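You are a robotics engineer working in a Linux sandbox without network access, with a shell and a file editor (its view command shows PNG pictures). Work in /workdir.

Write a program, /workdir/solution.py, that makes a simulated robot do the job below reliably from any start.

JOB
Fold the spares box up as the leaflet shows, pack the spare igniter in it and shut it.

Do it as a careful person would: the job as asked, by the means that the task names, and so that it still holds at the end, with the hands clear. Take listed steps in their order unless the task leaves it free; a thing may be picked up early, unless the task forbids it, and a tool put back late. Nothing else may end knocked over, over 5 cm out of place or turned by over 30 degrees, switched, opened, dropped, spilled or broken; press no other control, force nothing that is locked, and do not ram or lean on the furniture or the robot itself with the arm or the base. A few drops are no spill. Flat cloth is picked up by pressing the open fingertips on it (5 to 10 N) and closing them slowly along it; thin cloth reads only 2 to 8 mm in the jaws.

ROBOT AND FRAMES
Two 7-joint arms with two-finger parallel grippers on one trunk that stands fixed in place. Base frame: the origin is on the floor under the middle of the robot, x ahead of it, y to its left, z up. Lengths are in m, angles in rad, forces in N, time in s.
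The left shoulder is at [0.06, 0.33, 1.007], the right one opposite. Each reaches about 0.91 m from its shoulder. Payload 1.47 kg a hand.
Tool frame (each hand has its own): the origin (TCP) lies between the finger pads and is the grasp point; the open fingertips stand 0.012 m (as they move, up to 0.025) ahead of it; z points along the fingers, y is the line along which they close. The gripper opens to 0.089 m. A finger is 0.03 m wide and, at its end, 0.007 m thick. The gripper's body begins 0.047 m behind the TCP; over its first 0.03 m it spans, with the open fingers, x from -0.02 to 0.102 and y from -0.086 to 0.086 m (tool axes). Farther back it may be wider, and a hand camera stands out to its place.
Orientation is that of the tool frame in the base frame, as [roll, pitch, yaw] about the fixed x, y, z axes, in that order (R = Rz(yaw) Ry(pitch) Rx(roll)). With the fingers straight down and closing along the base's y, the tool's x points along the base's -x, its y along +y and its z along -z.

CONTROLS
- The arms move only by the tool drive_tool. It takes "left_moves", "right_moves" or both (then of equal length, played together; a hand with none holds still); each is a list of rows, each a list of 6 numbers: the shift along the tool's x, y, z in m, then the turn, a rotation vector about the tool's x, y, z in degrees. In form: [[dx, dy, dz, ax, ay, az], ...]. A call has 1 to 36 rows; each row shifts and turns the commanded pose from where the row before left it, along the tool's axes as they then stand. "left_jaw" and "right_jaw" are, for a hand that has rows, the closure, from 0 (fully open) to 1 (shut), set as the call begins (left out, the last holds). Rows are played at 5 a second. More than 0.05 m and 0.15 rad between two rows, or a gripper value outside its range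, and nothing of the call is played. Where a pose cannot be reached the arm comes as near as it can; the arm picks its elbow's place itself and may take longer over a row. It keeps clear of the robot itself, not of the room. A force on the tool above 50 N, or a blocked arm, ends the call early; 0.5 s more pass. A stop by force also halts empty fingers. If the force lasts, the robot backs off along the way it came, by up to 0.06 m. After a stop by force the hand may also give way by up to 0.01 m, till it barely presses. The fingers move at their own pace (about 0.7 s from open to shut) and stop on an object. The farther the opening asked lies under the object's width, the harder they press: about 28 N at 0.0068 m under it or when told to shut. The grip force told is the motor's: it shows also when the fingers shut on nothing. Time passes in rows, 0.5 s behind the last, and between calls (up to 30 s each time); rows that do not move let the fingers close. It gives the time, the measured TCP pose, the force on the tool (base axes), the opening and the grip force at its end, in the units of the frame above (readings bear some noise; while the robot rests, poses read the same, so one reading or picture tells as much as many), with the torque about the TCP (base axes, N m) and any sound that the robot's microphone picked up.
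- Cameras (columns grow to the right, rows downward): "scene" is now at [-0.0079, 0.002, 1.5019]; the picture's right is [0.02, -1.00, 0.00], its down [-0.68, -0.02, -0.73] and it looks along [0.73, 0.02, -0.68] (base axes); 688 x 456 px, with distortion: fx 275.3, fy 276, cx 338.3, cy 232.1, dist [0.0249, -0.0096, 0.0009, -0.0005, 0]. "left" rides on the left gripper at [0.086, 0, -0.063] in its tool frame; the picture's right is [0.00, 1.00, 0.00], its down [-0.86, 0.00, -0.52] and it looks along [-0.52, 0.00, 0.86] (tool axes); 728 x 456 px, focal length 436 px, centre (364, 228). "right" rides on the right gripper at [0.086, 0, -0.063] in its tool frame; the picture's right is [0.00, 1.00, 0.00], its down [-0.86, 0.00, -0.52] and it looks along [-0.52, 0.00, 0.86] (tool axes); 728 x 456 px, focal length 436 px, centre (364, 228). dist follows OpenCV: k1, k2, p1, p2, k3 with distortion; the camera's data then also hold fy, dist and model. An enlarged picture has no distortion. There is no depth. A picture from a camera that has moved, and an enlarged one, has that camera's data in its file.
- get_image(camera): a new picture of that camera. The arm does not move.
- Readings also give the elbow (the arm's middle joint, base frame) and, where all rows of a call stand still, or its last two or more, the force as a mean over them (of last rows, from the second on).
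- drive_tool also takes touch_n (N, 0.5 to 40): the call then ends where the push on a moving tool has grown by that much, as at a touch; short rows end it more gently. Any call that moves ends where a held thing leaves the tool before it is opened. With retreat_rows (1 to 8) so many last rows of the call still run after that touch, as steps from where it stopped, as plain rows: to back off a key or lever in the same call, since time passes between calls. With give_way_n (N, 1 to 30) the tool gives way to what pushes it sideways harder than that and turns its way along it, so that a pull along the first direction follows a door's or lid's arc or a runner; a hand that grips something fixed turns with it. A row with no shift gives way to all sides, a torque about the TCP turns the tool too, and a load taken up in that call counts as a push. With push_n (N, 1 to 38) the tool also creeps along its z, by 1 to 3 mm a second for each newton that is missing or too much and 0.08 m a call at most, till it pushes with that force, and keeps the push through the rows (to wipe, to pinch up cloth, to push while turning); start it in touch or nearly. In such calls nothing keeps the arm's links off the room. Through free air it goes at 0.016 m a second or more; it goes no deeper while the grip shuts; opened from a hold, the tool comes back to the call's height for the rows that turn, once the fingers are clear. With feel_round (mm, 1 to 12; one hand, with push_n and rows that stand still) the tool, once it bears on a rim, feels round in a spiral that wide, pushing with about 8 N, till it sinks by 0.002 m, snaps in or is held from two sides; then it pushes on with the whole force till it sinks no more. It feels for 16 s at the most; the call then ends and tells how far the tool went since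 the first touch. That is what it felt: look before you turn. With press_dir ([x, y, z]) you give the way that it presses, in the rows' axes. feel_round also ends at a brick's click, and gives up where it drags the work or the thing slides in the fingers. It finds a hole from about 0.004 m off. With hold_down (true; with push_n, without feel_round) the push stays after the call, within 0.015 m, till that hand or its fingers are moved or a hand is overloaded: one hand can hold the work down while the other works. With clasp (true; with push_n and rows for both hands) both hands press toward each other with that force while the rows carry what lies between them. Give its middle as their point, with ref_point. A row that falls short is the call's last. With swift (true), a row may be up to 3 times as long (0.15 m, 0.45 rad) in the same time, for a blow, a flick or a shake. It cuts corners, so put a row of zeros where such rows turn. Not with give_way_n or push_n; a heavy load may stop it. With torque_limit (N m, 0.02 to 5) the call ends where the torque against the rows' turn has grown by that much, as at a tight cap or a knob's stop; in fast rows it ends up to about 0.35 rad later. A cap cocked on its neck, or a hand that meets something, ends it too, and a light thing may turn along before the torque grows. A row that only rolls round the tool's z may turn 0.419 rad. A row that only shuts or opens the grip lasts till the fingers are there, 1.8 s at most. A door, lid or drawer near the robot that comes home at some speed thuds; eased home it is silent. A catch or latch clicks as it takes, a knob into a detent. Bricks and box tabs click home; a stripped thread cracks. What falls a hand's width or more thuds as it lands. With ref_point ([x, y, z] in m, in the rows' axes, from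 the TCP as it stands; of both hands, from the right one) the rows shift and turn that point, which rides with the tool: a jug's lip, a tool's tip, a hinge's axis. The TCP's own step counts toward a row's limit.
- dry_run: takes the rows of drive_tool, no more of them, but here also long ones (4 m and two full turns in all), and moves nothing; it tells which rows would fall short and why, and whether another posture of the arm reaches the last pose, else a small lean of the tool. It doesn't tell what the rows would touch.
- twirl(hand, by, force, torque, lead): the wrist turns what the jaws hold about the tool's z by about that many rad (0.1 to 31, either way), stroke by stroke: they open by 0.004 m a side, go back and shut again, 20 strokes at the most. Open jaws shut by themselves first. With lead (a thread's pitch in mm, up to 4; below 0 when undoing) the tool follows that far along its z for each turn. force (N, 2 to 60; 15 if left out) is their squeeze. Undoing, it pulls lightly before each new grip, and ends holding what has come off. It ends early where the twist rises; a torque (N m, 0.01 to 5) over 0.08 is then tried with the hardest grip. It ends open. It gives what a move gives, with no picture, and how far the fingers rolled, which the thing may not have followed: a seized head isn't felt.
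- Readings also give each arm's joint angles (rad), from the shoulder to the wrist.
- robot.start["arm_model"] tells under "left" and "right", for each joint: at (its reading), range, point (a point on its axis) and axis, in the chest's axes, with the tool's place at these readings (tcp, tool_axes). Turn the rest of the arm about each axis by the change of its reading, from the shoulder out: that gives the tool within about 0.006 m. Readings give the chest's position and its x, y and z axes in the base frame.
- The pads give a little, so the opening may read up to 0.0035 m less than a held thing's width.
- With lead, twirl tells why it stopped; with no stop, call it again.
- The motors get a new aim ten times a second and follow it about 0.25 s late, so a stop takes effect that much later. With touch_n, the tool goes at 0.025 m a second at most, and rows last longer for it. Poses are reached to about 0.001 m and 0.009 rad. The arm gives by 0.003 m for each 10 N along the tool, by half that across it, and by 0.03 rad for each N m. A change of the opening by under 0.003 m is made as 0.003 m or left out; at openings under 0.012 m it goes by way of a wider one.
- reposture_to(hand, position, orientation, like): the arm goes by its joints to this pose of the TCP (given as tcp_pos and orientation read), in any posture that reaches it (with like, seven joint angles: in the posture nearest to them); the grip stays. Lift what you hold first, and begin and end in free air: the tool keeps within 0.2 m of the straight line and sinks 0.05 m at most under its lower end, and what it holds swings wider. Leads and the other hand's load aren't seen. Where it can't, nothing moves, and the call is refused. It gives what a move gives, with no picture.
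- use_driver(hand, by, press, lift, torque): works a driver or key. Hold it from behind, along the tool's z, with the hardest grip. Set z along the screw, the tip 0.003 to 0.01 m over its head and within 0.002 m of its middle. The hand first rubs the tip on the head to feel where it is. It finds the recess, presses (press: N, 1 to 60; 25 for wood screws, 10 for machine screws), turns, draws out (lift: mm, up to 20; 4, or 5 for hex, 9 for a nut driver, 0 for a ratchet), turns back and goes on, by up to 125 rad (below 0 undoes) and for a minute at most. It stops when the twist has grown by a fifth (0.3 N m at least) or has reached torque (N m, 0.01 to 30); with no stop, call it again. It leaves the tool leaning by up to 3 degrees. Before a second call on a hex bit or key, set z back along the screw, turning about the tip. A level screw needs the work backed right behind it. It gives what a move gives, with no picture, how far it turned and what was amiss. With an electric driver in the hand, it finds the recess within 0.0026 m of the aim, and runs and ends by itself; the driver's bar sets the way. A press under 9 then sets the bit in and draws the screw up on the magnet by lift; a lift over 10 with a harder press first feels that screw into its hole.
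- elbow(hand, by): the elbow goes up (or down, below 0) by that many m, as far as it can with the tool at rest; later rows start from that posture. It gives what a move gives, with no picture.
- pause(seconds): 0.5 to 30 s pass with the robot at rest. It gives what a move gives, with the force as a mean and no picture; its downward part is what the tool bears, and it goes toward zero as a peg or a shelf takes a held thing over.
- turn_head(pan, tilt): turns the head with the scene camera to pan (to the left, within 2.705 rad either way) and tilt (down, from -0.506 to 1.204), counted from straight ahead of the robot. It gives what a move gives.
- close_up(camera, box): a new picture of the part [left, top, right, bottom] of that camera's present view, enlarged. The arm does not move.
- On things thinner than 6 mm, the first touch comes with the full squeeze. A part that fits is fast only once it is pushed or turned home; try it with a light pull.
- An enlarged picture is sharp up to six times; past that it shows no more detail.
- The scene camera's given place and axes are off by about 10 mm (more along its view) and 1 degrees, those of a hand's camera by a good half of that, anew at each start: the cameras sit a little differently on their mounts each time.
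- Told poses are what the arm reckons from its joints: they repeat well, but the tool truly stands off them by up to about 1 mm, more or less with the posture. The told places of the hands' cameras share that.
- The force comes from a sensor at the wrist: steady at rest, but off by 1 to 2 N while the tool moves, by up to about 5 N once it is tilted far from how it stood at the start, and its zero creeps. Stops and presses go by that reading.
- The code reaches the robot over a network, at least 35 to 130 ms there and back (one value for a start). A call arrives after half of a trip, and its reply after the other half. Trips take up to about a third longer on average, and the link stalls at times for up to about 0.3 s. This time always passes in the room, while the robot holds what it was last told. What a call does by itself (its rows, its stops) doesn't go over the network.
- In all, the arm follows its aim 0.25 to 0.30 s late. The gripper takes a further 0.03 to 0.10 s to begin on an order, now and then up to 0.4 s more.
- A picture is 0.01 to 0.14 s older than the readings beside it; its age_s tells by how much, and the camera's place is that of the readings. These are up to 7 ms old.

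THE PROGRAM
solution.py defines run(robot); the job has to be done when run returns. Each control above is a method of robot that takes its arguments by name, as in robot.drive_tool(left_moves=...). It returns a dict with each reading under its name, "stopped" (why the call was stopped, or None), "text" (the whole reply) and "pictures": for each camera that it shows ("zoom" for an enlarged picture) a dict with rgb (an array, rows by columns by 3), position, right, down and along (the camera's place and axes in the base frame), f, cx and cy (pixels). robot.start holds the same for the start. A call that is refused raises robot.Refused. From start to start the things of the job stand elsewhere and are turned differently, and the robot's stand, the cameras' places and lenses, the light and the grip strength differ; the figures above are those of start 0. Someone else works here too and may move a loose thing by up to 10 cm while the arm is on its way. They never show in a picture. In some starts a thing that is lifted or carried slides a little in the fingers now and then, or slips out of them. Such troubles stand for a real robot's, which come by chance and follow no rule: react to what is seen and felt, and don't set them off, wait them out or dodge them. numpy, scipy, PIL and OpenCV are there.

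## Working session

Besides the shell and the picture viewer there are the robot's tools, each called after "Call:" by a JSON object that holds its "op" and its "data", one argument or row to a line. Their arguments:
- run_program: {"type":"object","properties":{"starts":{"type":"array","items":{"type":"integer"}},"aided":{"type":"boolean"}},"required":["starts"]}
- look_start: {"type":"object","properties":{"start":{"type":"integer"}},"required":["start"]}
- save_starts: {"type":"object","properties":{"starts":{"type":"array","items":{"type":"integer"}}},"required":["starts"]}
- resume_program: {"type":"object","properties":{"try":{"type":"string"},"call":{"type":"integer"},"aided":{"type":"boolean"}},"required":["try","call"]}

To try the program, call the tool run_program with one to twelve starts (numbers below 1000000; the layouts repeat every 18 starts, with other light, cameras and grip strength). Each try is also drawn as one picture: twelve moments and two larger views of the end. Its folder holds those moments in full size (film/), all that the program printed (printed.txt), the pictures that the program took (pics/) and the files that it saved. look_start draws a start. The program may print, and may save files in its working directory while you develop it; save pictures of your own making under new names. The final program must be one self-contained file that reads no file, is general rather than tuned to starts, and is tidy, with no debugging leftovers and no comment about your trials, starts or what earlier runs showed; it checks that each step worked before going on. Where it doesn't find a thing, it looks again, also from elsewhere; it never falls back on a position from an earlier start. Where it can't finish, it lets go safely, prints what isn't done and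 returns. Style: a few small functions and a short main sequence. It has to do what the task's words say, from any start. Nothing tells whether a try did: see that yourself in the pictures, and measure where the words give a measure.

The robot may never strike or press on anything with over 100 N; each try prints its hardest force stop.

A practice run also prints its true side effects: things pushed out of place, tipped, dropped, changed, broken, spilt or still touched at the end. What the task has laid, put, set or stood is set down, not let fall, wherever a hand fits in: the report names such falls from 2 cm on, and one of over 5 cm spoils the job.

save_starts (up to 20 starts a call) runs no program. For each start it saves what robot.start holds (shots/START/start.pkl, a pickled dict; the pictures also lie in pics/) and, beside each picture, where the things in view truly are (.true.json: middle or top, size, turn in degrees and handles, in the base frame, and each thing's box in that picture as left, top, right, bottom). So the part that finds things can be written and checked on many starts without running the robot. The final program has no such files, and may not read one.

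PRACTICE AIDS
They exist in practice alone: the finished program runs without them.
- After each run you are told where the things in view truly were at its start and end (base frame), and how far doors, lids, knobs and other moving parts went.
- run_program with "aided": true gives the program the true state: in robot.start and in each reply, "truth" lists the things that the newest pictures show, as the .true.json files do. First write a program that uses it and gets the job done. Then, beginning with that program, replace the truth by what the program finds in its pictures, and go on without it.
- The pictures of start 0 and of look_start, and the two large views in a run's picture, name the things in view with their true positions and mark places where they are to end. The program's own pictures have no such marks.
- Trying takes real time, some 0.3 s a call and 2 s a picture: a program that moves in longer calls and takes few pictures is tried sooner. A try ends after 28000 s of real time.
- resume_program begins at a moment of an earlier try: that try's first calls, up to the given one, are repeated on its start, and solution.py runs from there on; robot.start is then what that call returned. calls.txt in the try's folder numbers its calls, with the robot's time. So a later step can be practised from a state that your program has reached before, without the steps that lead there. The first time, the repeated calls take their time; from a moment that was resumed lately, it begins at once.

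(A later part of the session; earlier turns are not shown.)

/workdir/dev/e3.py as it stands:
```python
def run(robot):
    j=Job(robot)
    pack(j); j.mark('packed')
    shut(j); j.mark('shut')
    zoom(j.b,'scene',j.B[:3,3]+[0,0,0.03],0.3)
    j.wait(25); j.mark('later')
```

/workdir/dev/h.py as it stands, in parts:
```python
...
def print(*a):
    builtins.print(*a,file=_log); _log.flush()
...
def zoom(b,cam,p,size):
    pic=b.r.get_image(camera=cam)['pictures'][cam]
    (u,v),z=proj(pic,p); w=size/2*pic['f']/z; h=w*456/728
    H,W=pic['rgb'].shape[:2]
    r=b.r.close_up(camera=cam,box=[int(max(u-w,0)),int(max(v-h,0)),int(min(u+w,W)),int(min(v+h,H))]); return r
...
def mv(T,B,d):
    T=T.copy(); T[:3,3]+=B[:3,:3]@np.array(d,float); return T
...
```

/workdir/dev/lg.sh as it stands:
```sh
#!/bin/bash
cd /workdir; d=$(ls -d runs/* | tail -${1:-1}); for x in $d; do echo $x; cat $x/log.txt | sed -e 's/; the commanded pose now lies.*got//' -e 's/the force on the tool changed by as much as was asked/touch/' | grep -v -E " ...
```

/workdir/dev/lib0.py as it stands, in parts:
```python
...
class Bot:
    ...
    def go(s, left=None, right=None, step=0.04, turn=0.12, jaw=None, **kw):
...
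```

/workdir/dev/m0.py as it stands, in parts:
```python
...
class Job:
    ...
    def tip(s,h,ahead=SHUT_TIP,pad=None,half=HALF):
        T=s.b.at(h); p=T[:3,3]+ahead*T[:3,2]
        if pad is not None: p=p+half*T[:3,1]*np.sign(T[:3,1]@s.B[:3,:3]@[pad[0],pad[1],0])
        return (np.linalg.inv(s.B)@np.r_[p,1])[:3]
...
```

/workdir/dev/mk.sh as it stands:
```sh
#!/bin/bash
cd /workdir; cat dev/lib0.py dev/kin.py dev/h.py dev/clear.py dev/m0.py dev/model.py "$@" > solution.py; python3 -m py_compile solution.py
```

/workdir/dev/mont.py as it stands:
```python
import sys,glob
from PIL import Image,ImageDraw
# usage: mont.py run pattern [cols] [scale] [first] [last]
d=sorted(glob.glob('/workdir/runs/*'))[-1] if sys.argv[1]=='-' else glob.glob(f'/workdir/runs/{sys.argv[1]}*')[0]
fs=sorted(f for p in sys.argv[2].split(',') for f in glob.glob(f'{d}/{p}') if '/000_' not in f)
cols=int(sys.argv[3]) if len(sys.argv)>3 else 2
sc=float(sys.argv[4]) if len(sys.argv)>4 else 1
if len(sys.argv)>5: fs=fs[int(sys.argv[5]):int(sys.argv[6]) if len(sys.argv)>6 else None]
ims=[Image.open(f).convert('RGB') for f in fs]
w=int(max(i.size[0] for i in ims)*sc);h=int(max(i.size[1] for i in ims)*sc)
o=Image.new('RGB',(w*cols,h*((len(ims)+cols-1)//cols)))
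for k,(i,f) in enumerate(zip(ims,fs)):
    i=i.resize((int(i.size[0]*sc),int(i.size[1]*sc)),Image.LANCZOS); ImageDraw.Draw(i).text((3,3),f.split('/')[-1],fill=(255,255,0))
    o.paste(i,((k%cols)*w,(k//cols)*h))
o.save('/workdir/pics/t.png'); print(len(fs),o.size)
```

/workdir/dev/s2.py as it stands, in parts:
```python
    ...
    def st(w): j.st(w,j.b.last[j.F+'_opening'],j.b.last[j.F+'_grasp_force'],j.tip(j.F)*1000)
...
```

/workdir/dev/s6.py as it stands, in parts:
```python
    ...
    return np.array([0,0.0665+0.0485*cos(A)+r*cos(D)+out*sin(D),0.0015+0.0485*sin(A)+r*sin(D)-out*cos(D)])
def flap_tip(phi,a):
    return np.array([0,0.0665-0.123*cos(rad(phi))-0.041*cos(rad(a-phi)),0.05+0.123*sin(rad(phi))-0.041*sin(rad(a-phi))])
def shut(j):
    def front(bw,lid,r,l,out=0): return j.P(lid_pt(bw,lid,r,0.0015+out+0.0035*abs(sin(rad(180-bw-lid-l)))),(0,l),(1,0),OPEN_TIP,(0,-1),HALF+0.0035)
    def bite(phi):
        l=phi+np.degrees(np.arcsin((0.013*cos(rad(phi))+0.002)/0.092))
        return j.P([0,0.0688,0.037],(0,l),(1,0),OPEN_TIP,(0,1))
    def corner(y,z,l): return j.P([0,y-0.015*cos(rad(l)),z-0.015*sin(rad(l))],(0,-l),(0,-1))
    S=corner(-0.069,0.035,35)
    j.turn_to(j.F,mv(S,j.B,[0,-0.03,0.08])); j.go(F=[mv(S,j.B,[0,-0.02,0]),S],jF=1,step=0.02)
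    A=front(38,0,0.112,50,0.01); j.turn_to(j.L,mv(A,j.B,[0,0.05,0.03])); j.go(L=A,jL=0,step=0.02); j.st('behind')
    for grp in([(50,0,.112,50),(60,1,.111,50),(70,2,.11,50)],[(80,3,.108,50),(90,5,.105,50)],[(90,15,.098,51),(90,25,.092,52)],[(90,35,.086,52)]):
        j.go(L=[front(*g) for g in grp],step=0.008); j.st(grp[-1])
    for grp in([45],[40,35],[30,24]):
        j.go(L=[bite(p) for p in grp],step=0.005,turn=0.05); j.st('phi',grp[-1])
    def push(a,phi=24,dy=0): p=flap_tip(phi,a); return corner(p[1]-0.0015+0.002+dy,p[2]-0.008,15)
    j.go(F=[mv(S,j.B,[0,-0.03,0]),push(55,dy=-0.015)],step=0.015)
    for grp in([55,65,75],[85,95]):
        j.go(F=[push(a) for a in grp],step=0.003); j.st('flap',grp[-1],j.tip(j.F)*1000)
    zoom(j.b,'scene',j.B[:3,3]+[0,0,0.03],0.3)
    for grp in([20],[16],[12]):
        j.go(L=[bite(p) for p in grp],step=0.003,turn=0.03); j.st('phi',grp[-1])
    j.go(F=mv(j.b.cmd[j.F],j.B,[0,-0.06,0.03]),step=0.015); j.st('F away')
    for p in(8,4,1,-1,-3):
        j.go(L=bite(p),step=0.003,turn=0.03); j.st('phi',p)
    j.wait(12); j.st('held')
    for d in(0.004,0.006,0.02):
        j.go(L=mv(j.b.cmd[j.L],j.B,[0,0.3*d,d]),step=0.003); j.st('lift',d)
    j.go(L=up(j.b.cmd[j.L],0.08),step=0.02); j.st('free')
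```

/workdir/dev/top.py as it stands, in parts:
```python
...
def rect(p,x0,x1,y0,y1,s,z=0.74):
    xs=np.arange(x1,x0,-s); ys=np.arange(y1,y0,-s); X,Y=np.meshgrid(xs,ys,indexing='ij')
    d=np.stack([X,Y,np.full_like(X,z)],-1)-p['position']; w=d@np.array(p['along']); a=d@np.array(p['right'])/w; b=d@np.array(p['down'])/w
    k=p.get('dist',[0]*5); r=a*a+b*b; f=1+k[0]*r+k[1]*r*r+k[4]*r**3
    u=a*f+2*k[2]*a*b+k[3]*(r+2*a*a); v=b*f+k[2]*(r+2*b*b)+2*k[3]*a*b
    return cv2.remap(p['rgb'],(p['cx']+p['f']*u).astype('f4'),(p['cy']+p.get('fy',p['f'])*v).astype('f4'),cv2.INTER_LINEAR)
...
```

```bash
cd /workdir && python3 - <<'E'
s=open('dev/s6.py').read()
a=s.index("    def push(a,phi"); b=s.index("    j.go(F=mv(j.b.cmd[j.F],j.B,[0,-0.06,0.03])")
s=s[:a]+'''    def push(a,phi=25,out=0,d=0.025):
        p=flap_tip(phi,a,d); A=rad(a-phi); return corner(p[1]-(0.0015+out)*sin(A)+0.004,p[2]+(0.0015+out)*cos(A),15)
    j.go(F=[mv(S,j.B,[0,-0.04,0]),mv(push(55,out=0.012),j.B,[0,-0.03,0]),push(55,out=0.012)],step=0.015)
    for grp in([55,65,75],[85,97]):
        j.go(F=[push(a) for a in grp],step=0.003); j.st('flap',grp[-1],j.tip(j.F)*1000)
    for p in(22,19,16):
        j.go(F=push(97,p),L=bite(p-1),step=0.003,turn=0.03); j.st('phi',p)
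    zoom(j.b,'scene',j.B[:3,3]+[0,0,0.03],0.3)
'''+s[b:]
s=s.replace("def flap_tip(phi,a):","def flap_tip(phi,a,d=0.041):").replace("0.041*cos(rad(a-phi))","d*cos(rad(a-phi))").replace("0.041*sin(rad(a-phi))","d*sin(rad(a-phi))")
s=s.replace("for p in(8,4,1,-1,-3)","for p in(11,7,3,0,-2,-4)")
open('dev/s6.py','w').write(s)
E
sed -i "/pack(j)/d" dev/e3.py; dev/mk.sh dev/s1.py dev/s2.py dev/s5.py dev/s6.py dev/e3.py; grep pause runs/036_start8/calls.txt | tail -8
```

```text
247 536.0 s pause
250 537.1 s pause
259 550.0 s pause
264 560.3 s pause
290 613.1 s pause
295 619.8 s pause
298 645.5 s pause
299 646.5 s pause
```

Call:
{"op": "resume_program", "data": {
  "try": "036_start8",
  "call": 264,
  "aided": true
}}

```text
start 8: the program ran to its end; ended at 647 s after 36 calls; force stops 0; side effects: none; picture: runs/037_start8/film.png
truly, at the start (base frame, m): spares box middle [0.561, 0.11, 0.741], turned 14.0 degrees; spare igniter middle [0.523, -0.232, 0.756], turned -156.0 degrees; spares box inside top [0.56, 0.111, 0.743], turned 14.0 degrees; spares box back wall middle [0.539, 0.198, 0.741], turned to -0.0 degrees (shut 90.0, open 0.0); spares box left back ear middle [0.432, 0.171, 0.741], turned to 0.0 degrees (shut 90.0, open 0.0); spares box lid middle [0.519, 0.281, 0.741], turned to -0.0 degrees (shut 90.0, open 0.0); spares box left lid wing middle [0.421, 0.26, 0.741], turned to 0.0 degrees (shut 90.0, open 0.0); spares box left side middle [0.453, 0.083, 0.741], turned to 0.0 degrees (shut 90.0, open 0.0); spares box lid flap middle [0.499, 0.36, 0.741], turned to 0.0 degrees (shut 90.0, open 0.0); spares box right back ear middle [0.646, 0.224, 0.741], turned to 0.0 degrees (shut 90.0, open 0.0); spares box right lid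 wing middle [0.615, 0.308, 0.741], turned to 0.0 degrees (shut 90.0, open 0.0); spares box right side middle [0.668, 0.136, 0.741], turned to 0.0 degrees (shut 90.0, open 0.0); spares box front wall middle [0.582, 0.022, 0.741], turned to -0.0 degrees (shut 90.0, open 0.0); spares box left front ear middle [0.475, -0.006, 0.741], turned to -0.0 degrees (shut 90.0, open 0.0); spares box wall top middle [0.589, -0.005, 0.741], turned to -0.0 degrees (shut 90.0, open 0.0); spares box inner wall middle [0.595, -0.031, 0.741], turned to 0.0 degrees (shut 90.0, open 0.0)
truly, at the end (base frame, m): spares box middle [0.484, 0.035, 0.741], turned 0.0 degrees; spares box wall top middle [0.484, -0.029, 0.79], turned to 87.1 degrees (shut 90.0, open 0.0); spares box front wall middle [0.484, -0.032, 0.766], turned to 89.4 degrees (shut 90.0, open 0.0); spares box inner wall middle [0.484, -0.025, 0.766], turned to 92.0 degrees (shut 90.0, open 0.0); spares box lid flap middle [0.484, -0.021, 0.764], turned to 84.5 degrees (shut 90.0, open 0.0); spares box lid middle [0.484, 0.042, 0.787], turned to 95.1 degrees (shut 90.0, open 0.0); spares box left front ear middle [0.426, -0.029, 0.766], turned to 89.6 degrees (shut 90.0, open 0.0); spares box back wall middle [0.483, 0.102, 0.766], turned to 87.5 degrees (shut 90.0, open 0.0); spares box left back ear middle [0.424, 0.098, 0.766], turned to 89.5 degrees (shut 90.0, open 0.0); spares box right back ear middle [0.543, 0.098, 0.766], turned to 89.6 degrees (shut 90.0, open 0.0); spares box left lid wing middle [0.402, 0.04, 0.769], turned to 91.5 degrees (shut 90.0, open 0.0); spares box right lid wing middle [0.566, 0.04, 0.769], turned to 89.1 degrees (shut 90.0, open 0.0); spares box left side middle [0.397, 0.034, 0.766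], turned to 89.7 degrees (shut 90.0, open 0.0); spares box right side middle [0.57, 0.035, 0.766], turned to 89.7 degrees (shut 90.0, open 0.0); leaflet middle [0.927, 0.02, 0.873], turned -98.0 degrees
truly, parts that move: spares box back wall turns from 90 (shut) to 0 (open) degrees: -0 at the start, -0 to 90.5 on the way, 87.5 at the end; spares box left back ear turns from 90 (shut) to 0 (open) degrees: 0 at the start, 0 to 90.1 on the way, 89.5 at the end; spares box lid turns from 90 (shut) to 0 (open) degrees: -0 at the start, -0 to 95.1 on the way, 95.1 at the end; spares box left lid wing turns from 90 (shut) to 0 (open) degrees: 0 at the start, 0 to 92.5 on the way, 91.5 at the end; spares box left side turns from 90 (shut) to 0 (open) degrees: 0 at the start, 0 to 89.7 on the way, 89.7 at the end; spares box lid flap turns from 90 (shut) to 0 (open) degrees: 0 at the start, 0 to 93.1 on the way, 84.5 at the end; spares box right back ear turns from 90 (shut) to 0 (open) degrees: 0 at the start, 0 to 90.1 on the way, 89.6 at the end; spares box right lid wing turns from 90 (shut) to 0 (open) degrees: 0 at the start, 0 to 89.8 on the way, 89.1 at the end
```

```bash
cd /workdir && dev/lg.sh | cut -c1-250 | grep -v ': touch$' | tail -n +8
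```

```text
phi 35 | fF [ 0.2 -1.6 -0.7] fL [0.2 2.4 1. ] | LID=51 | [0.484, 0.036, 0.742] 0.0 0
phi 24 | fF [ 0.1 -1.8 -0.6] fL [0.4 1.7 1.2] | LID=63 | [0.484, 0.036, 0.741] 0.0 0
flap 75 [ -0.9 -72.7  80. ] | fF [-0.2 -1.9  0.5] fL [ 0.3  1.7 -0.3] | BW=86 LID=70 flap=72 | [0.483, 0.037, 0.741] 0.0 0
flap 97 [ -0.7 -65.3  74.5] | fF [ 1.2 -3.7  1. ] fL [ 0.2  3.1 -0.7] | LID=72 flap=92 | [0.484, 0.037, 0.741] 0.0 0
phi 22 | fF [ 0.9 -2.7  0.5] fL [-0.2  3.5 -0.7] | LID=74 | [0.484, 0.038, 0.741] 0.0 0
phi 19 | fF [ 1.1 -3.4  0.7] fL [-0.5  3.8 -0.9] | LID=77 | [0.484, 0.038, 0.741] 0.0 0
phi 16 | fF [ 0.4 -3.5  0.7] fL [-0.1  4.1 -1.3] | LID=79 | [0.484, 0.039, 0.742] 0.0 0
F away | fF [ 0.5 -0.1 -0.6] fL [0.4 0.6 0.2] | lfe=90 | [0.484, 0.036, 0.741] 0.0 0
phi 11 | fF [ 0.4 -0.  -0.6] fL [1.3 0.9 2.8] | LID=81 | [0.484, 0.035, 0.741] 0.0 0
phi 7 | fF [ 0.4 -0.  -0.5] fL [0.3 0.8 2.3] | LID=85 | [0.484, 0.035, 0.741] 0.0 0
phi 3 | fF [ 0.5 -0.2 -0.5] fL [0.2 1.5 1.6] | LID=89 flap=90 | [0.484, 0.035, 0.741] 0.0 0
phi 0 | fF [ 0.4 -0.1 -0.8] fL [0.1 0.8 1.7] | LID=91 flap=88 | [0.484, 0.035, 0.741] 0.0 0
phi -2 | fF [ 0.6  0.1 -0.5] fL [-0.1  1.3  2.7] | LID=93 | [0.484, 0.035, 0.741] 0.0 0
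phi -4 | fF [ 0.4 -0.  -0.7] fL [0.8 1.3 2.3] | BW=88 LID=95 flap=85 | [0.484, 0.035, 0.741] 0.0 0
held | fF [ 0.6 -0.  -0.7] fL [1.1 1.7 2.2] |  | [0.484, 0.035, 0.741] 0.0 0
lift 0.004 | fF [ 0.6 -0.1 -0.7] fL [ 0.5  0.8 -0.1] |  | [0.484, 0.035, 0.741] 0.0 0
lift 0.006 | fF [ 0.5 -0.  -0.7] fL [ 0.3  0.8 -0.3] |  | [0.484, 0.035, 0.741] 0.0 0
lift 0.02 | fF [ 0.5 -0.1 -0.6] fL [ 0.3  0.8 -0.1] |  | [0.484, 0.035, 0.741] 0.0 0
free | fF [ 0.4 -0.1 -0.8] fL [0.3 0.6 0. ] |  | [0.484, 0.035, 0.741] 0.0 0
== MARK shut t 620.2 BW=88 LID=95 rbe=90 lbe=90 lfe=90 rw=89 lw=92 RS=90 LS=90 flap=84 FW=89 WT=87 IW=92 | [0.484, 0.035, 0.741] 0.0 0
== MARK later t 646.9 BW=88 LID=95 rbe=90 lbe=90 lfe=90 rw=89 lw=92 RS=90 LS=90 flap=84 FW=89 WT=87 IW=92 | [0.484, 0.035, 0.741] 0.0 0
```

```bash
cd /workdir
cp -r dev dev_ok037; python3 dev/mont.py - 'pics/*zoom*.png' 2 0.8
```

```text
2 (1100, 361)
```

View /workdir/pics/t.png

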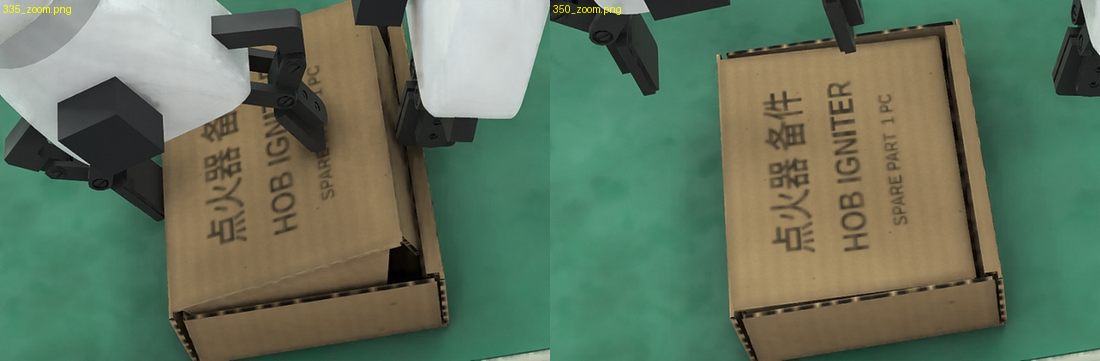

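```bash
cd /workdir && cat dev/kin.py dev/clear.py dev/top.py; cat start0/pics/000_scene.json; python3 - <<'E'
import pickle
s=pickle.load(open('shots/3/start.pkl','rb'))
print([k for k in s]); print({k:(v if k!='rgb' else v.shape) for k,v in s['pictures']['scene'].items()}); print(s['arm_model']['left'])
E
```

```text
class Arm:
    def __init__(s, model, chest):
        s.at=np.array(model['at']); s.rng=np.array(model['range']); s.pt=np.array(model['point'])+chest; s.ax=np.array([unit(a) for a in model['axis']])
        s.T0=pose(np.array(model['tcp'])+chest, Rot.from_matrix(np.array(model['tool_axes']).T).as_matrix())
    def fk(s,q):
        T=np.eye(4); P=[];A=[]
        for i in range(7):
            P.append(T[:3,:3]@s.pt[i]+T[:3,3]); A.append(T[:3,:3]@s.ax[i])
            R=cv2.Rodrigues(s.ax[i]*(q[i]-s.at[i]))[0]; T=T@pose(s.pt[i]-R@s.pt[i],R)
        return T@s.T0,np.array(P),np.array(A)
    def ik(s,T,q,pull=None,n=60):
        q=np.array(q,float)
        for _ in range(n):
            F,P,A=s.fk(q)
            e=np.r_[T[:3,3]-F[:3,3],0.3*cv2.Rodrigues(T[:3,:3]@F[:3,:3].T)[0].ravel()]
            J=np.r_[np.cross(A,F[:3,3]-P).T,0.3*A.T]
            Ji=J.T@np.linalg.inv(J@J.T+1e-4*np.eye(6)); dq=Ji@e
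            if pull is not None: dq+=(np.eye(7)-Ji@J)@(0.3*(pull-q))
            dq*=min(1,0.4/max(np.abs(dq).max(),1e-9))
            q=np.clip(q+dq,s.rng[:,0]+0.03,s.rng[:,1]-0.03)
            if np.abs(dq).max()<1e-4: break
        return q,np.linalg.norm(e)
def hand_boxes(jaw):
    h=0.0444*(1-jaw); t=0.012+0.013*min(1,jaw*2); w=0.052+0.034*(1-jaw)
    return [(-.015,.015,h,h+.013,-.02,t-.007),(-.015,.015,-h-.013,-h,-.02,t-.007),(-.015,.015,h,h+.006,0,t),(-.015,.015,-h-.006,-h,0,t),(-.013,.013,-w,w,-.09,-.036),(-.028,.028,-.052,.052,-.1,-.047),(-.036,.036,-.052,.052,-.155,-.1),(-.057,-.033,-.02,.02,-.12,-.083),(.073,.108,-.014,.014,-.1,-.066),(.033,.08,-.006,.006,-.13,-.09),(-.045,.045,-.045,.045,-.23,-.155),(-.07,.07,-.07,.07,-.32,-.23)]
def box_pts(bx):
    return np.concatenate([np.stack(np.meshgrid(*[np.linspace(b[2*i],b[2*i+1],max(2,int((b[2*i+1]-b[2*i])/0.02)+1)) for i in range(3)]),-1).reshape(-1,3) for b in bx])
def clear(TA,ja,TB,jb):
    best=(9,0)
    for T1,j1,T2,j2 in((TA,ja,TB,jb),(TB,jb,TA,ja)):
        D=np.linalg.inv(T2)@T1; p=box_pts(hand_boxes(j1))@D[:3,:3].T+D[:3,3]
        for k,b in enumerate(hand_boxes(j2)):
            b=np.array(b); e=np.maximum(b[0::2]-p,p-b[1::2]); d=np.linalg.norm(np.maximum(e,0),axis=1)+np.minimum(e.max(1),0)
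            best=min(best,(d.min(),k))
    return best
_go=Bot.go
def go_checked(s,left=None,right=None,jaw=None,**kw):
    s.jaw=getattr(s,'jaw',{h:float(np.clip(1-s.last[h+'_opening']/0.0887,0,1)) for h in('left','right')}); s.jaw.update(jaw or {})
    W={h:[s.cmd[h]]+([] if w is None else [w] if isinstance(w,np.ndarray) and w.ndim==2 else list(w)) for h,w in(('left',left),('right',right))}
    n=max(len(w) for w in W.values()); worst=(9,0)
    if np.linalg.norm(s.cmd['left'][:3,3]-s.cmd['right'][:3,3])<0.8:
      for i in range(1,n):
        for u in(0.5,1):
            T={h:between(w[min(i-1,len(w)-1)],w[min(i,len(w)-1)],u) for h,w in W.items()}
            if np.linalg.norm(T['left'][:3,3]-T['right'][:3,3])<0.3: worst=min(worst,clear(T['left'],s.jaw['left'],T['right'],s.jaw['right'])+(i,))
    if worst[0]<0.004: print('   CLEAR %.0f mm part %d way %d'%(worst[0]*1000,worst[1],worst[2]))
    assert worst[0]>-0.006,'hands would meet'
    return _go(s,left,right,jaw=jaw,**kw)
Bot.go=go_checked
import pickle,numpy as np,cv2
def rect(p,x0,x1,y0,y1,s,z=0.74):
    xs=np.arange(x1,x0,-s); ys=np.arange(y1,y0,-s); X,Y=np.meshgrid(xs,ys,indexing='ij')
    d=np.stack([X,Y,np.full_like(X,z)],-1)-p['position']; w=d@np.array(p['along']); a=d@np.array(p['right'])/w; b=d@np.array(p['down'])/w
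    k=p.get('dist',[0]*5); r=a*a+b*b; f=1+k[0]*r+k[1]*r*r+k[4]*r**3
    u=a*f+2*k[2]*a*b+k[3]*(r+2*a*a); v=b*f+k[2]*(r+2*b*b)+2*k[3]*a*b
    return cv2.remap(p['rgb'],(p['cx']+p['f']*u).astype('f4'),(p['cy']+p.get('fy',p['f'])*v).astype('f4'),cv2.INTER_LINEAR)
if __name__=='__main__':
    ims=[]
    for s in range(18):
        p=pickle.load(open(f'shots/{s}/start.pkl','rb'))['pictures']['scene']
        im=rect(p,0.2,1.0,-0.6,0.7,0.004).copy()
        for x in np.arange(0.2,1.0,0.1): cv2.line(im,(0,int((1-x)/0.004)),(400,int((1-x)/0.004)),(255,255,0) if abs(x-0.5)<0.01 else (90,90,90),1)
        cv2.line(im,(175,0),(175,300),(255,255,0),1); cv2.putText(im,str(s),(3,15),0,0.5,(255,0,0),2); ims.append(im)
    print({k:v for k,v in p.items() if k!='rgb'})
    ims+= [ims[0]*0]*2
    cv2.imwrite('pics/t.png',np.vstack([np.hstack(ims[i:i+4]) for i in range(0,20,4)])[...,::-1])
{"position": [-0.0079, 0.002, 1.5019], "right": [0.0223, -0.9998, 0.0], "down": [-0.6792, -0.0151, -0.7338], "along": [0.7336, 0.0163, -0.6794], "f": 275.3, "cx": 338.3, "cy": 232.1, "fy": 276.0, "dist": [0.0249, -0.0096, 0.0009, -0.0005, 0], "model": "radial", "age_s": 0.113}['stopped', 'text', 't', 'left_tcp_pos', 'left_orientation', 'left_contact_force', 'left_torque', 'left_opening', 'left_grasp_force', 'left_joint angles', 'left_elbow', 'right_tcp_pos', 'right_orientation', 'right_contact_force', 'right_torque', 'right_opening', 'right_grasp_force', 'right_joint angles', 'right_elbow', 'chest position', 'chest axes', 'head pan, tilt', 'pictures', 'arm_model']
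{'position': array([-0.0202,  0.0023,  1.4844]), 'right': array([ 0.028 , -0.9996,  0.    ]), 'down': array([-0.8104, -0.0227, -0.5855]), 'along': array([ 0.5852,  0.0164, -0.8107]), 'f': 278.1, 'cx': 338.3, 'cy': 232.1, 'fy': 278.8, 'dist': array([ 0.0249, -0.0096,  0.0009, -0.0005,  0.    ]), 'model': 'radial', 'age_s': 0.074, 'rgb': (456, 688, 3)}
{'at': [0.69307, -0.18274, -0.22654, 2.15601, -0.04468, 1.16396, -2.6536], 'range': [[-3.05433, 3.05433], [-2.02458, 2.05949], [-3.05433, 3.05433], [-0.05236, 3.15905], [-3.05433, 3.05433], [-1.65806, 3.10669], [-3.05433, 3.05433]], 'point': [[0.06, 0.33, 0.0], [0.06, 0.33, 0.0], [0.0191, 0.364, 0.2881], [0.0653, 0.3409, 0.2974], [0.3719, 0.1822, 0.233], [0.3719, 0.1822, 0.233], [0.439, 0.1466, 0.136]], 'axis': [[0.0, 0.0, -1.0], [0.6389, 0.7693, 0.0], [0.1397, -0.116, -0.9834], [0.4526, 0.8908, -0.0408], [-0.8114, 0.4304, 0.3956], [0.4686, 0.8834, 0.0002], [-0.0003, -0.0001, 1.0]], 'slides': [False, False, False, False, False, False, False], 'tcp': [0.4391, 0.1466, -0.0137], 'tool_axes': [[-1.0, -0.0002, -0.0003], [-0.0002, 1.0, 0.0001], [0.0003, 0.0001, -1.0]]}
```

```bash
cd /workdir && python3 dev/top.py >/dev/null; python3 - <<'E'
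import json,glob,pickle,numpy as np
for s in range(18):
    T={}
    for f in glob.glob(f'shots/{s}/pics/*.true.json'):
        d=json.load(open(f)); d=d if isinstance(d,list) else d.get('things',d)
        for t in d: T[t['name']]=t
    st=pickle.load(open(f'shots/{s}/start.pkl','rb'))
    g=lambda n:(T[n]['centre'][:2],T[n].get('yaw')) if n in T else None
    print(s,'box',g('spares box'),'ign',g('spare igniter'),'leaf',g('leaflet'),[(n,g(n)) for n in T if not n.startswith(('spare','leaflet'))], np.round(st['left_tcp_pos'],2),np.round(st['right_tcp_pos'],2))
print(T.get('leaflet'))
E
```

```text
0 box ([0.573, 0.169], 28.0) ign ([0.673, -0.118], 15.0) leaf None [] [0.32 0.64 1.03] [ 0.38 -0.57  1.06]
1 box ([0.529, 0.178], 47.0) ign ([0.689, -0.119], 58.0) leaf None [] [0.47 0.25 0.98] [ 0.45 -0.12  1.02]
2 box ([0.428, -0.006], -55.0) ign ([0.444, -0.241], -78.0) leaf None [] [0.44 0.16 1.04] [ 0.43 -0.3   1.05]
3 box ([0.478, 0.163], -164.0) ign ([0.663, -0.305], -169.0) leaf None [] [0.44 0.15 0.99] [ 0.44 -0.68  1.03]
4 box ([0.537, 0.276], -21.0) ign ([0.544, -0.068], 88.0) leaf None [] [0.45 0.46 1.  ] [ 0.52 -0.05  1.04]
5 box ([0.609, 0.18], 39.0) ign ([0.657, -0.078], 35.0) leaf None [] [0.47 0.26 1.  ] [ 0.54 -0.17  0.98]
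6 box ([0.509, 0.024], -22.0) ign ([0.65, -0.214], -124.0) leaf None [] [0.45 0.1  1.04] [ 0.46 -0.26  0.99]
7 box ([0.625, 0.215], -1.0) ign ([0.646, -0.096], -153.0) leaf None [('scrap tray', ([0.67, -0.75], -90.0))] [0.48 0.29 1.08] [ 0.5  -0.59  0.98]
8 box ([0.561, 0.11], 14.0) ign ([0.523, -0.232], -156.0) leaf None [] [0.49 0.21 0.98] [ 0.43 -0.17  1.01]
9 box ([0.553, -0.073], 172.0) ign ([0.783, -0.293], -72.0) leaf None [] [0.45 0.11 1.01] [ 0.47 -0.39  0.98]
10 box ([0.597, 0.236], -177.0) ign ([0.487, -0.064], 72.0) leaf None [] [0.43 0.36 1.01] [ 0.46 -0.08  0.99]
11 box ([0.449, 0.187], 171.0) ign ([0.648, -0.221], -129.0) leaf ([0.752, 0.132], -108.0) [] [0.57 0.34 0.98] [ 0.39 -0.55  1.07]
12 box ([0.568, 0.255], -15.0) ign ([0.706, -0.016], -33.0) leaf None [('scrap tray', ([0.62, -0.7], -90.0))] [0.38 0.26 1.08] [ 0.52 -0.57  0.99]
13 box ([0.587, 0.013], 34.0) ign ([0.67, -0.255], 36.0) leaf None [] [0.44 0.15 1.06] [ 0.46 -0.28  1.01]
14 box ([0.648, 0.087], -12.0) ign ([0.554, -0.134], 6.0) leaf None [('supply pack', ([0.96, -0.23], -99.0))] [0.44 0.15 1.04] [ 0.58 -0.26  0.98]
15 box ([0.394, 0.003], -40.0) ign ([0.506, -0.19], -64.0) leaf None [('supply pack', ([0.86, -0.28], -99.0))] [0.43 0.17 1.04] [ 0.54 -0.3   0.99]
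16 box ([0.541, 0.136], 160.0) ign ([0.653, -0.193], 31.0) leaf None [] [0.42 0.2  1.08] [ 0.58 -0.24  0.99]
17 box ([0.492, 0.19], -14.0) ign ([0.579, -0.12], 29.0) leaf None [] [0.4  0.24 1.08] [ 0.46 -0.06  1.01]
None
```

View /workdir/pics/t.png

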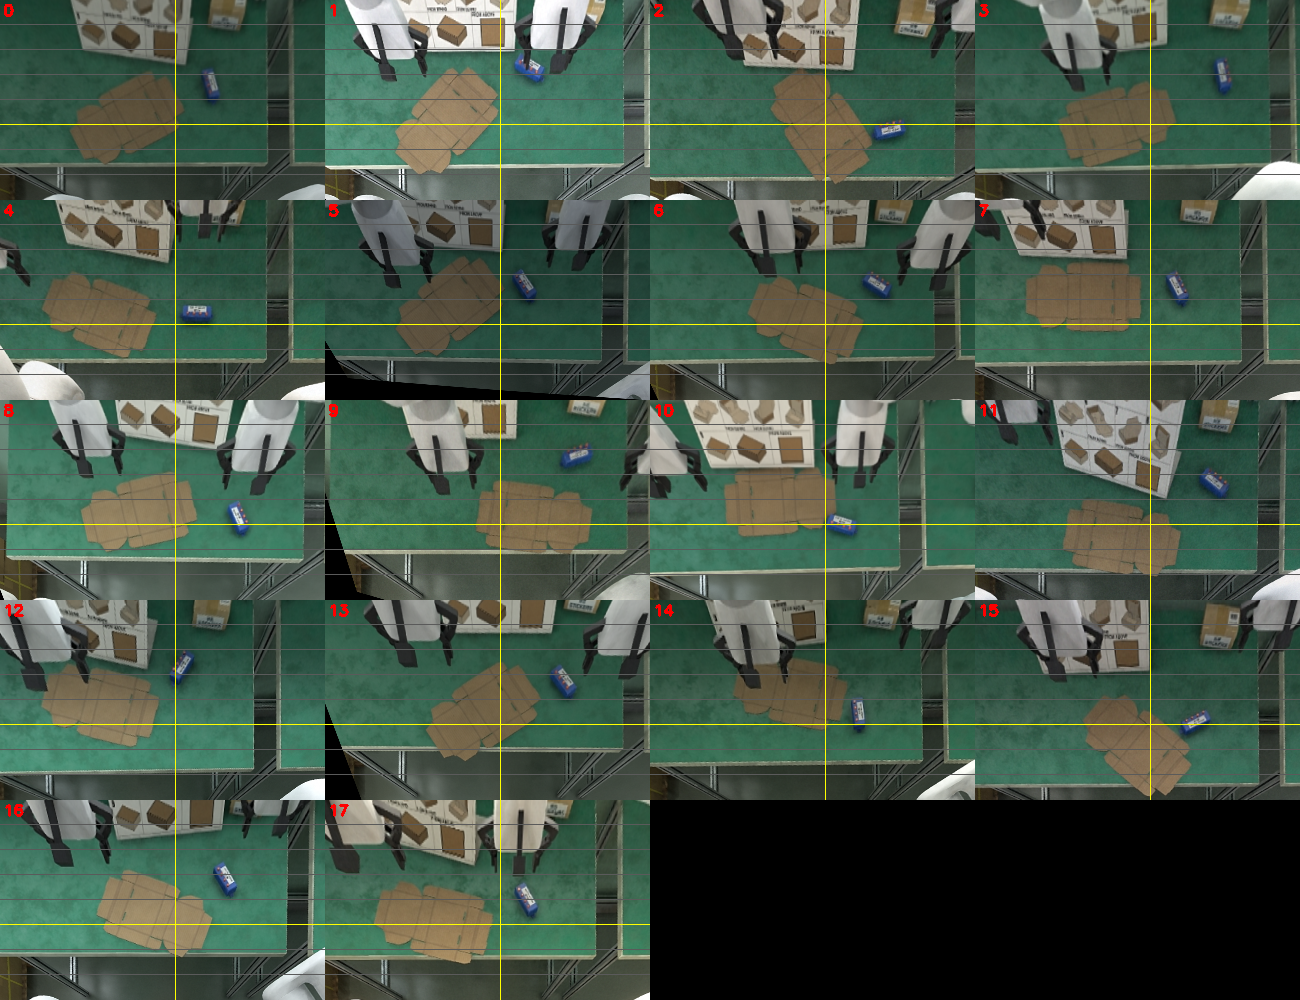

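```bash
cd /workdir && python3 - <<'E'
import pickle,numpy as np,json,glob,cv2
v=pickle.load(open('runs/017_start8/views.pkl','rb'))
print(type(v),len(v)); 
x=v[0]; print(type(x), [type(a) for a in x] if isinstance(x,(list,tuple)) else x.keys())
print(open('runs/037_start8/pics/350_zoom.json').read())
import sys; sys.path.insert(0,'dev')
from top import rect
for s in range(18):
    p=pickle.load(open(f'shots/{s}/start.pkl','rb'))['pictures']['scene']
    T={t['name']:t for t in (lambda d:d if isinstance(d,list) else d['things'])(json.load(open(f'shots/{s}/pics/000_scene.true.json')))}
    c=T['spares box']['centre']; card=rect(p,c[0]-.03,c[0]+.03,c[1]-.03,c[1]+.03,.003).reshape(-1,3).astype(float)
    mat=rect(p,.45,.55,.58,.66,.003).reshape(-1,3).astype(float)
    c=T['spare igniter']['centre']; ig=rect(p,c[0]-.07,c[0]+.07,c[1]-.07,c[1]+.07,.003,.76).reshape(-1,3).astype(float); ig=ig[np.argsort(ig[:,1]-ig[:,2])[:200]]
    print(s,np.median(card,0),np.median(mat,0),np.median(ig,0),card.std(0).round(1))
E
cat dev/e2.py dev/e4.py | head -30
```

```text
<class 'tuple'> 2
def run(robot):
    import pickle
    b=Bot(robot); B=true_box(robot.start); out=[]
    b.go(right=up(mv(b.cmd['right'],np.eye(4),[-0.05,-0.25,0]),0.05))
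    for k,(X,Y,h,xd) in enumerate([(0,0.05,0.36,(1,0,0)),(0,0.15,0.24,(0,1,0)),(0,-0.06,0.24,(0,1,0)),(0,0.05,0.24,(0,1,0)),(0,0.15,0.24,(0,-1,0)),(0,-0.05,0.24,(0,-1,0))]):
        at=(B@[X,Y,0,1])[:3]; xd=B[:3,:3]@xd
        T=campose(at+[0,0,h]+0.25*h*xd,at,xd)
        try: repost(b,'left',T)
        except robot.Refused as e: print('refused',k); continue
        b.go(left=T,jaw={'left':0})
        r=robot.get_image(camera='left'); out.append((r['pictures']['left'],b.at('left')))
    pickle.dump((B,out),open('views.pkl','wb'))
def run(robot):
    import pickle
    j=Job(robot); b=j.b; out=[]
    j.go(L=mv(b.cmd['left'],np.eye(4),[-0.05,0.25,0.05]))
    robot.turn_head(pan=-0.2,tilt=0.75)
    p=np.array([0.45,0.05,1.04]); v=unit([0.46,0,-0.46]); u=unit([1,0,1])
    for x,jaw in((u,1),(-v,1),(-v,0),(-v,0.5)):
        T=pose(p,axes([0,1,0],x=x))
        if not out: b.last=robot.reposture_to(hand='right',position=p.tolist(),orientation=Rot.from_matrix(T[:3,:3]).as_euler('xyz').tolist()); j.sync()
        b.go(right=[T,T,T,T],jaw={'right':jaw}); print(b.err('right'))
        r=zoom(b,'scene',p+[0,-0.17,0],0.6); out.append((r['pictures']['zoom'],b.at('right')))
    pickle.dump(out,open('views.pkl','wb'))Traceback (most recent call last):
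  File "<stdin>", line 4, in <module>
AttributeError: 'numpy.ndarray' object has no attribute 'keys'
```

```bash
cd /workdir && ls dev && wc -l dev/*.py
```

```text
clear.py
e1.py
e2.py
e3.py
e4.py
h.py
kin.py
lg.sh
lib0.py
m0.py
mk.sh
model.py
mont.py
s1.py
s2.py
s3.py
s4.py
s5.py
s6.py
t1.py
t2.py
t3.py
top.py
   27 dev/clear.py
   33 dev/e1.py
   12 dev/e2.py
    5 dev/e3.py
   12 dev/e4.py
   69 dev/h.py
   22 dev/kin.py
   54 dev/lib0.py
   92 dev/m0.py
    1 dev/model.py
   15 dev/mont.py
   68 dev/s1.py
   46 dev/s2.py
   31 dev/s3.py
   21 dev/s4.py
   41 dev/s5.py
   44 dev/s6.py
    9 dev/t1.py
   20 dev/t2.py
   15 dev/t3.py
   17 dev/top.py
  654 total
```

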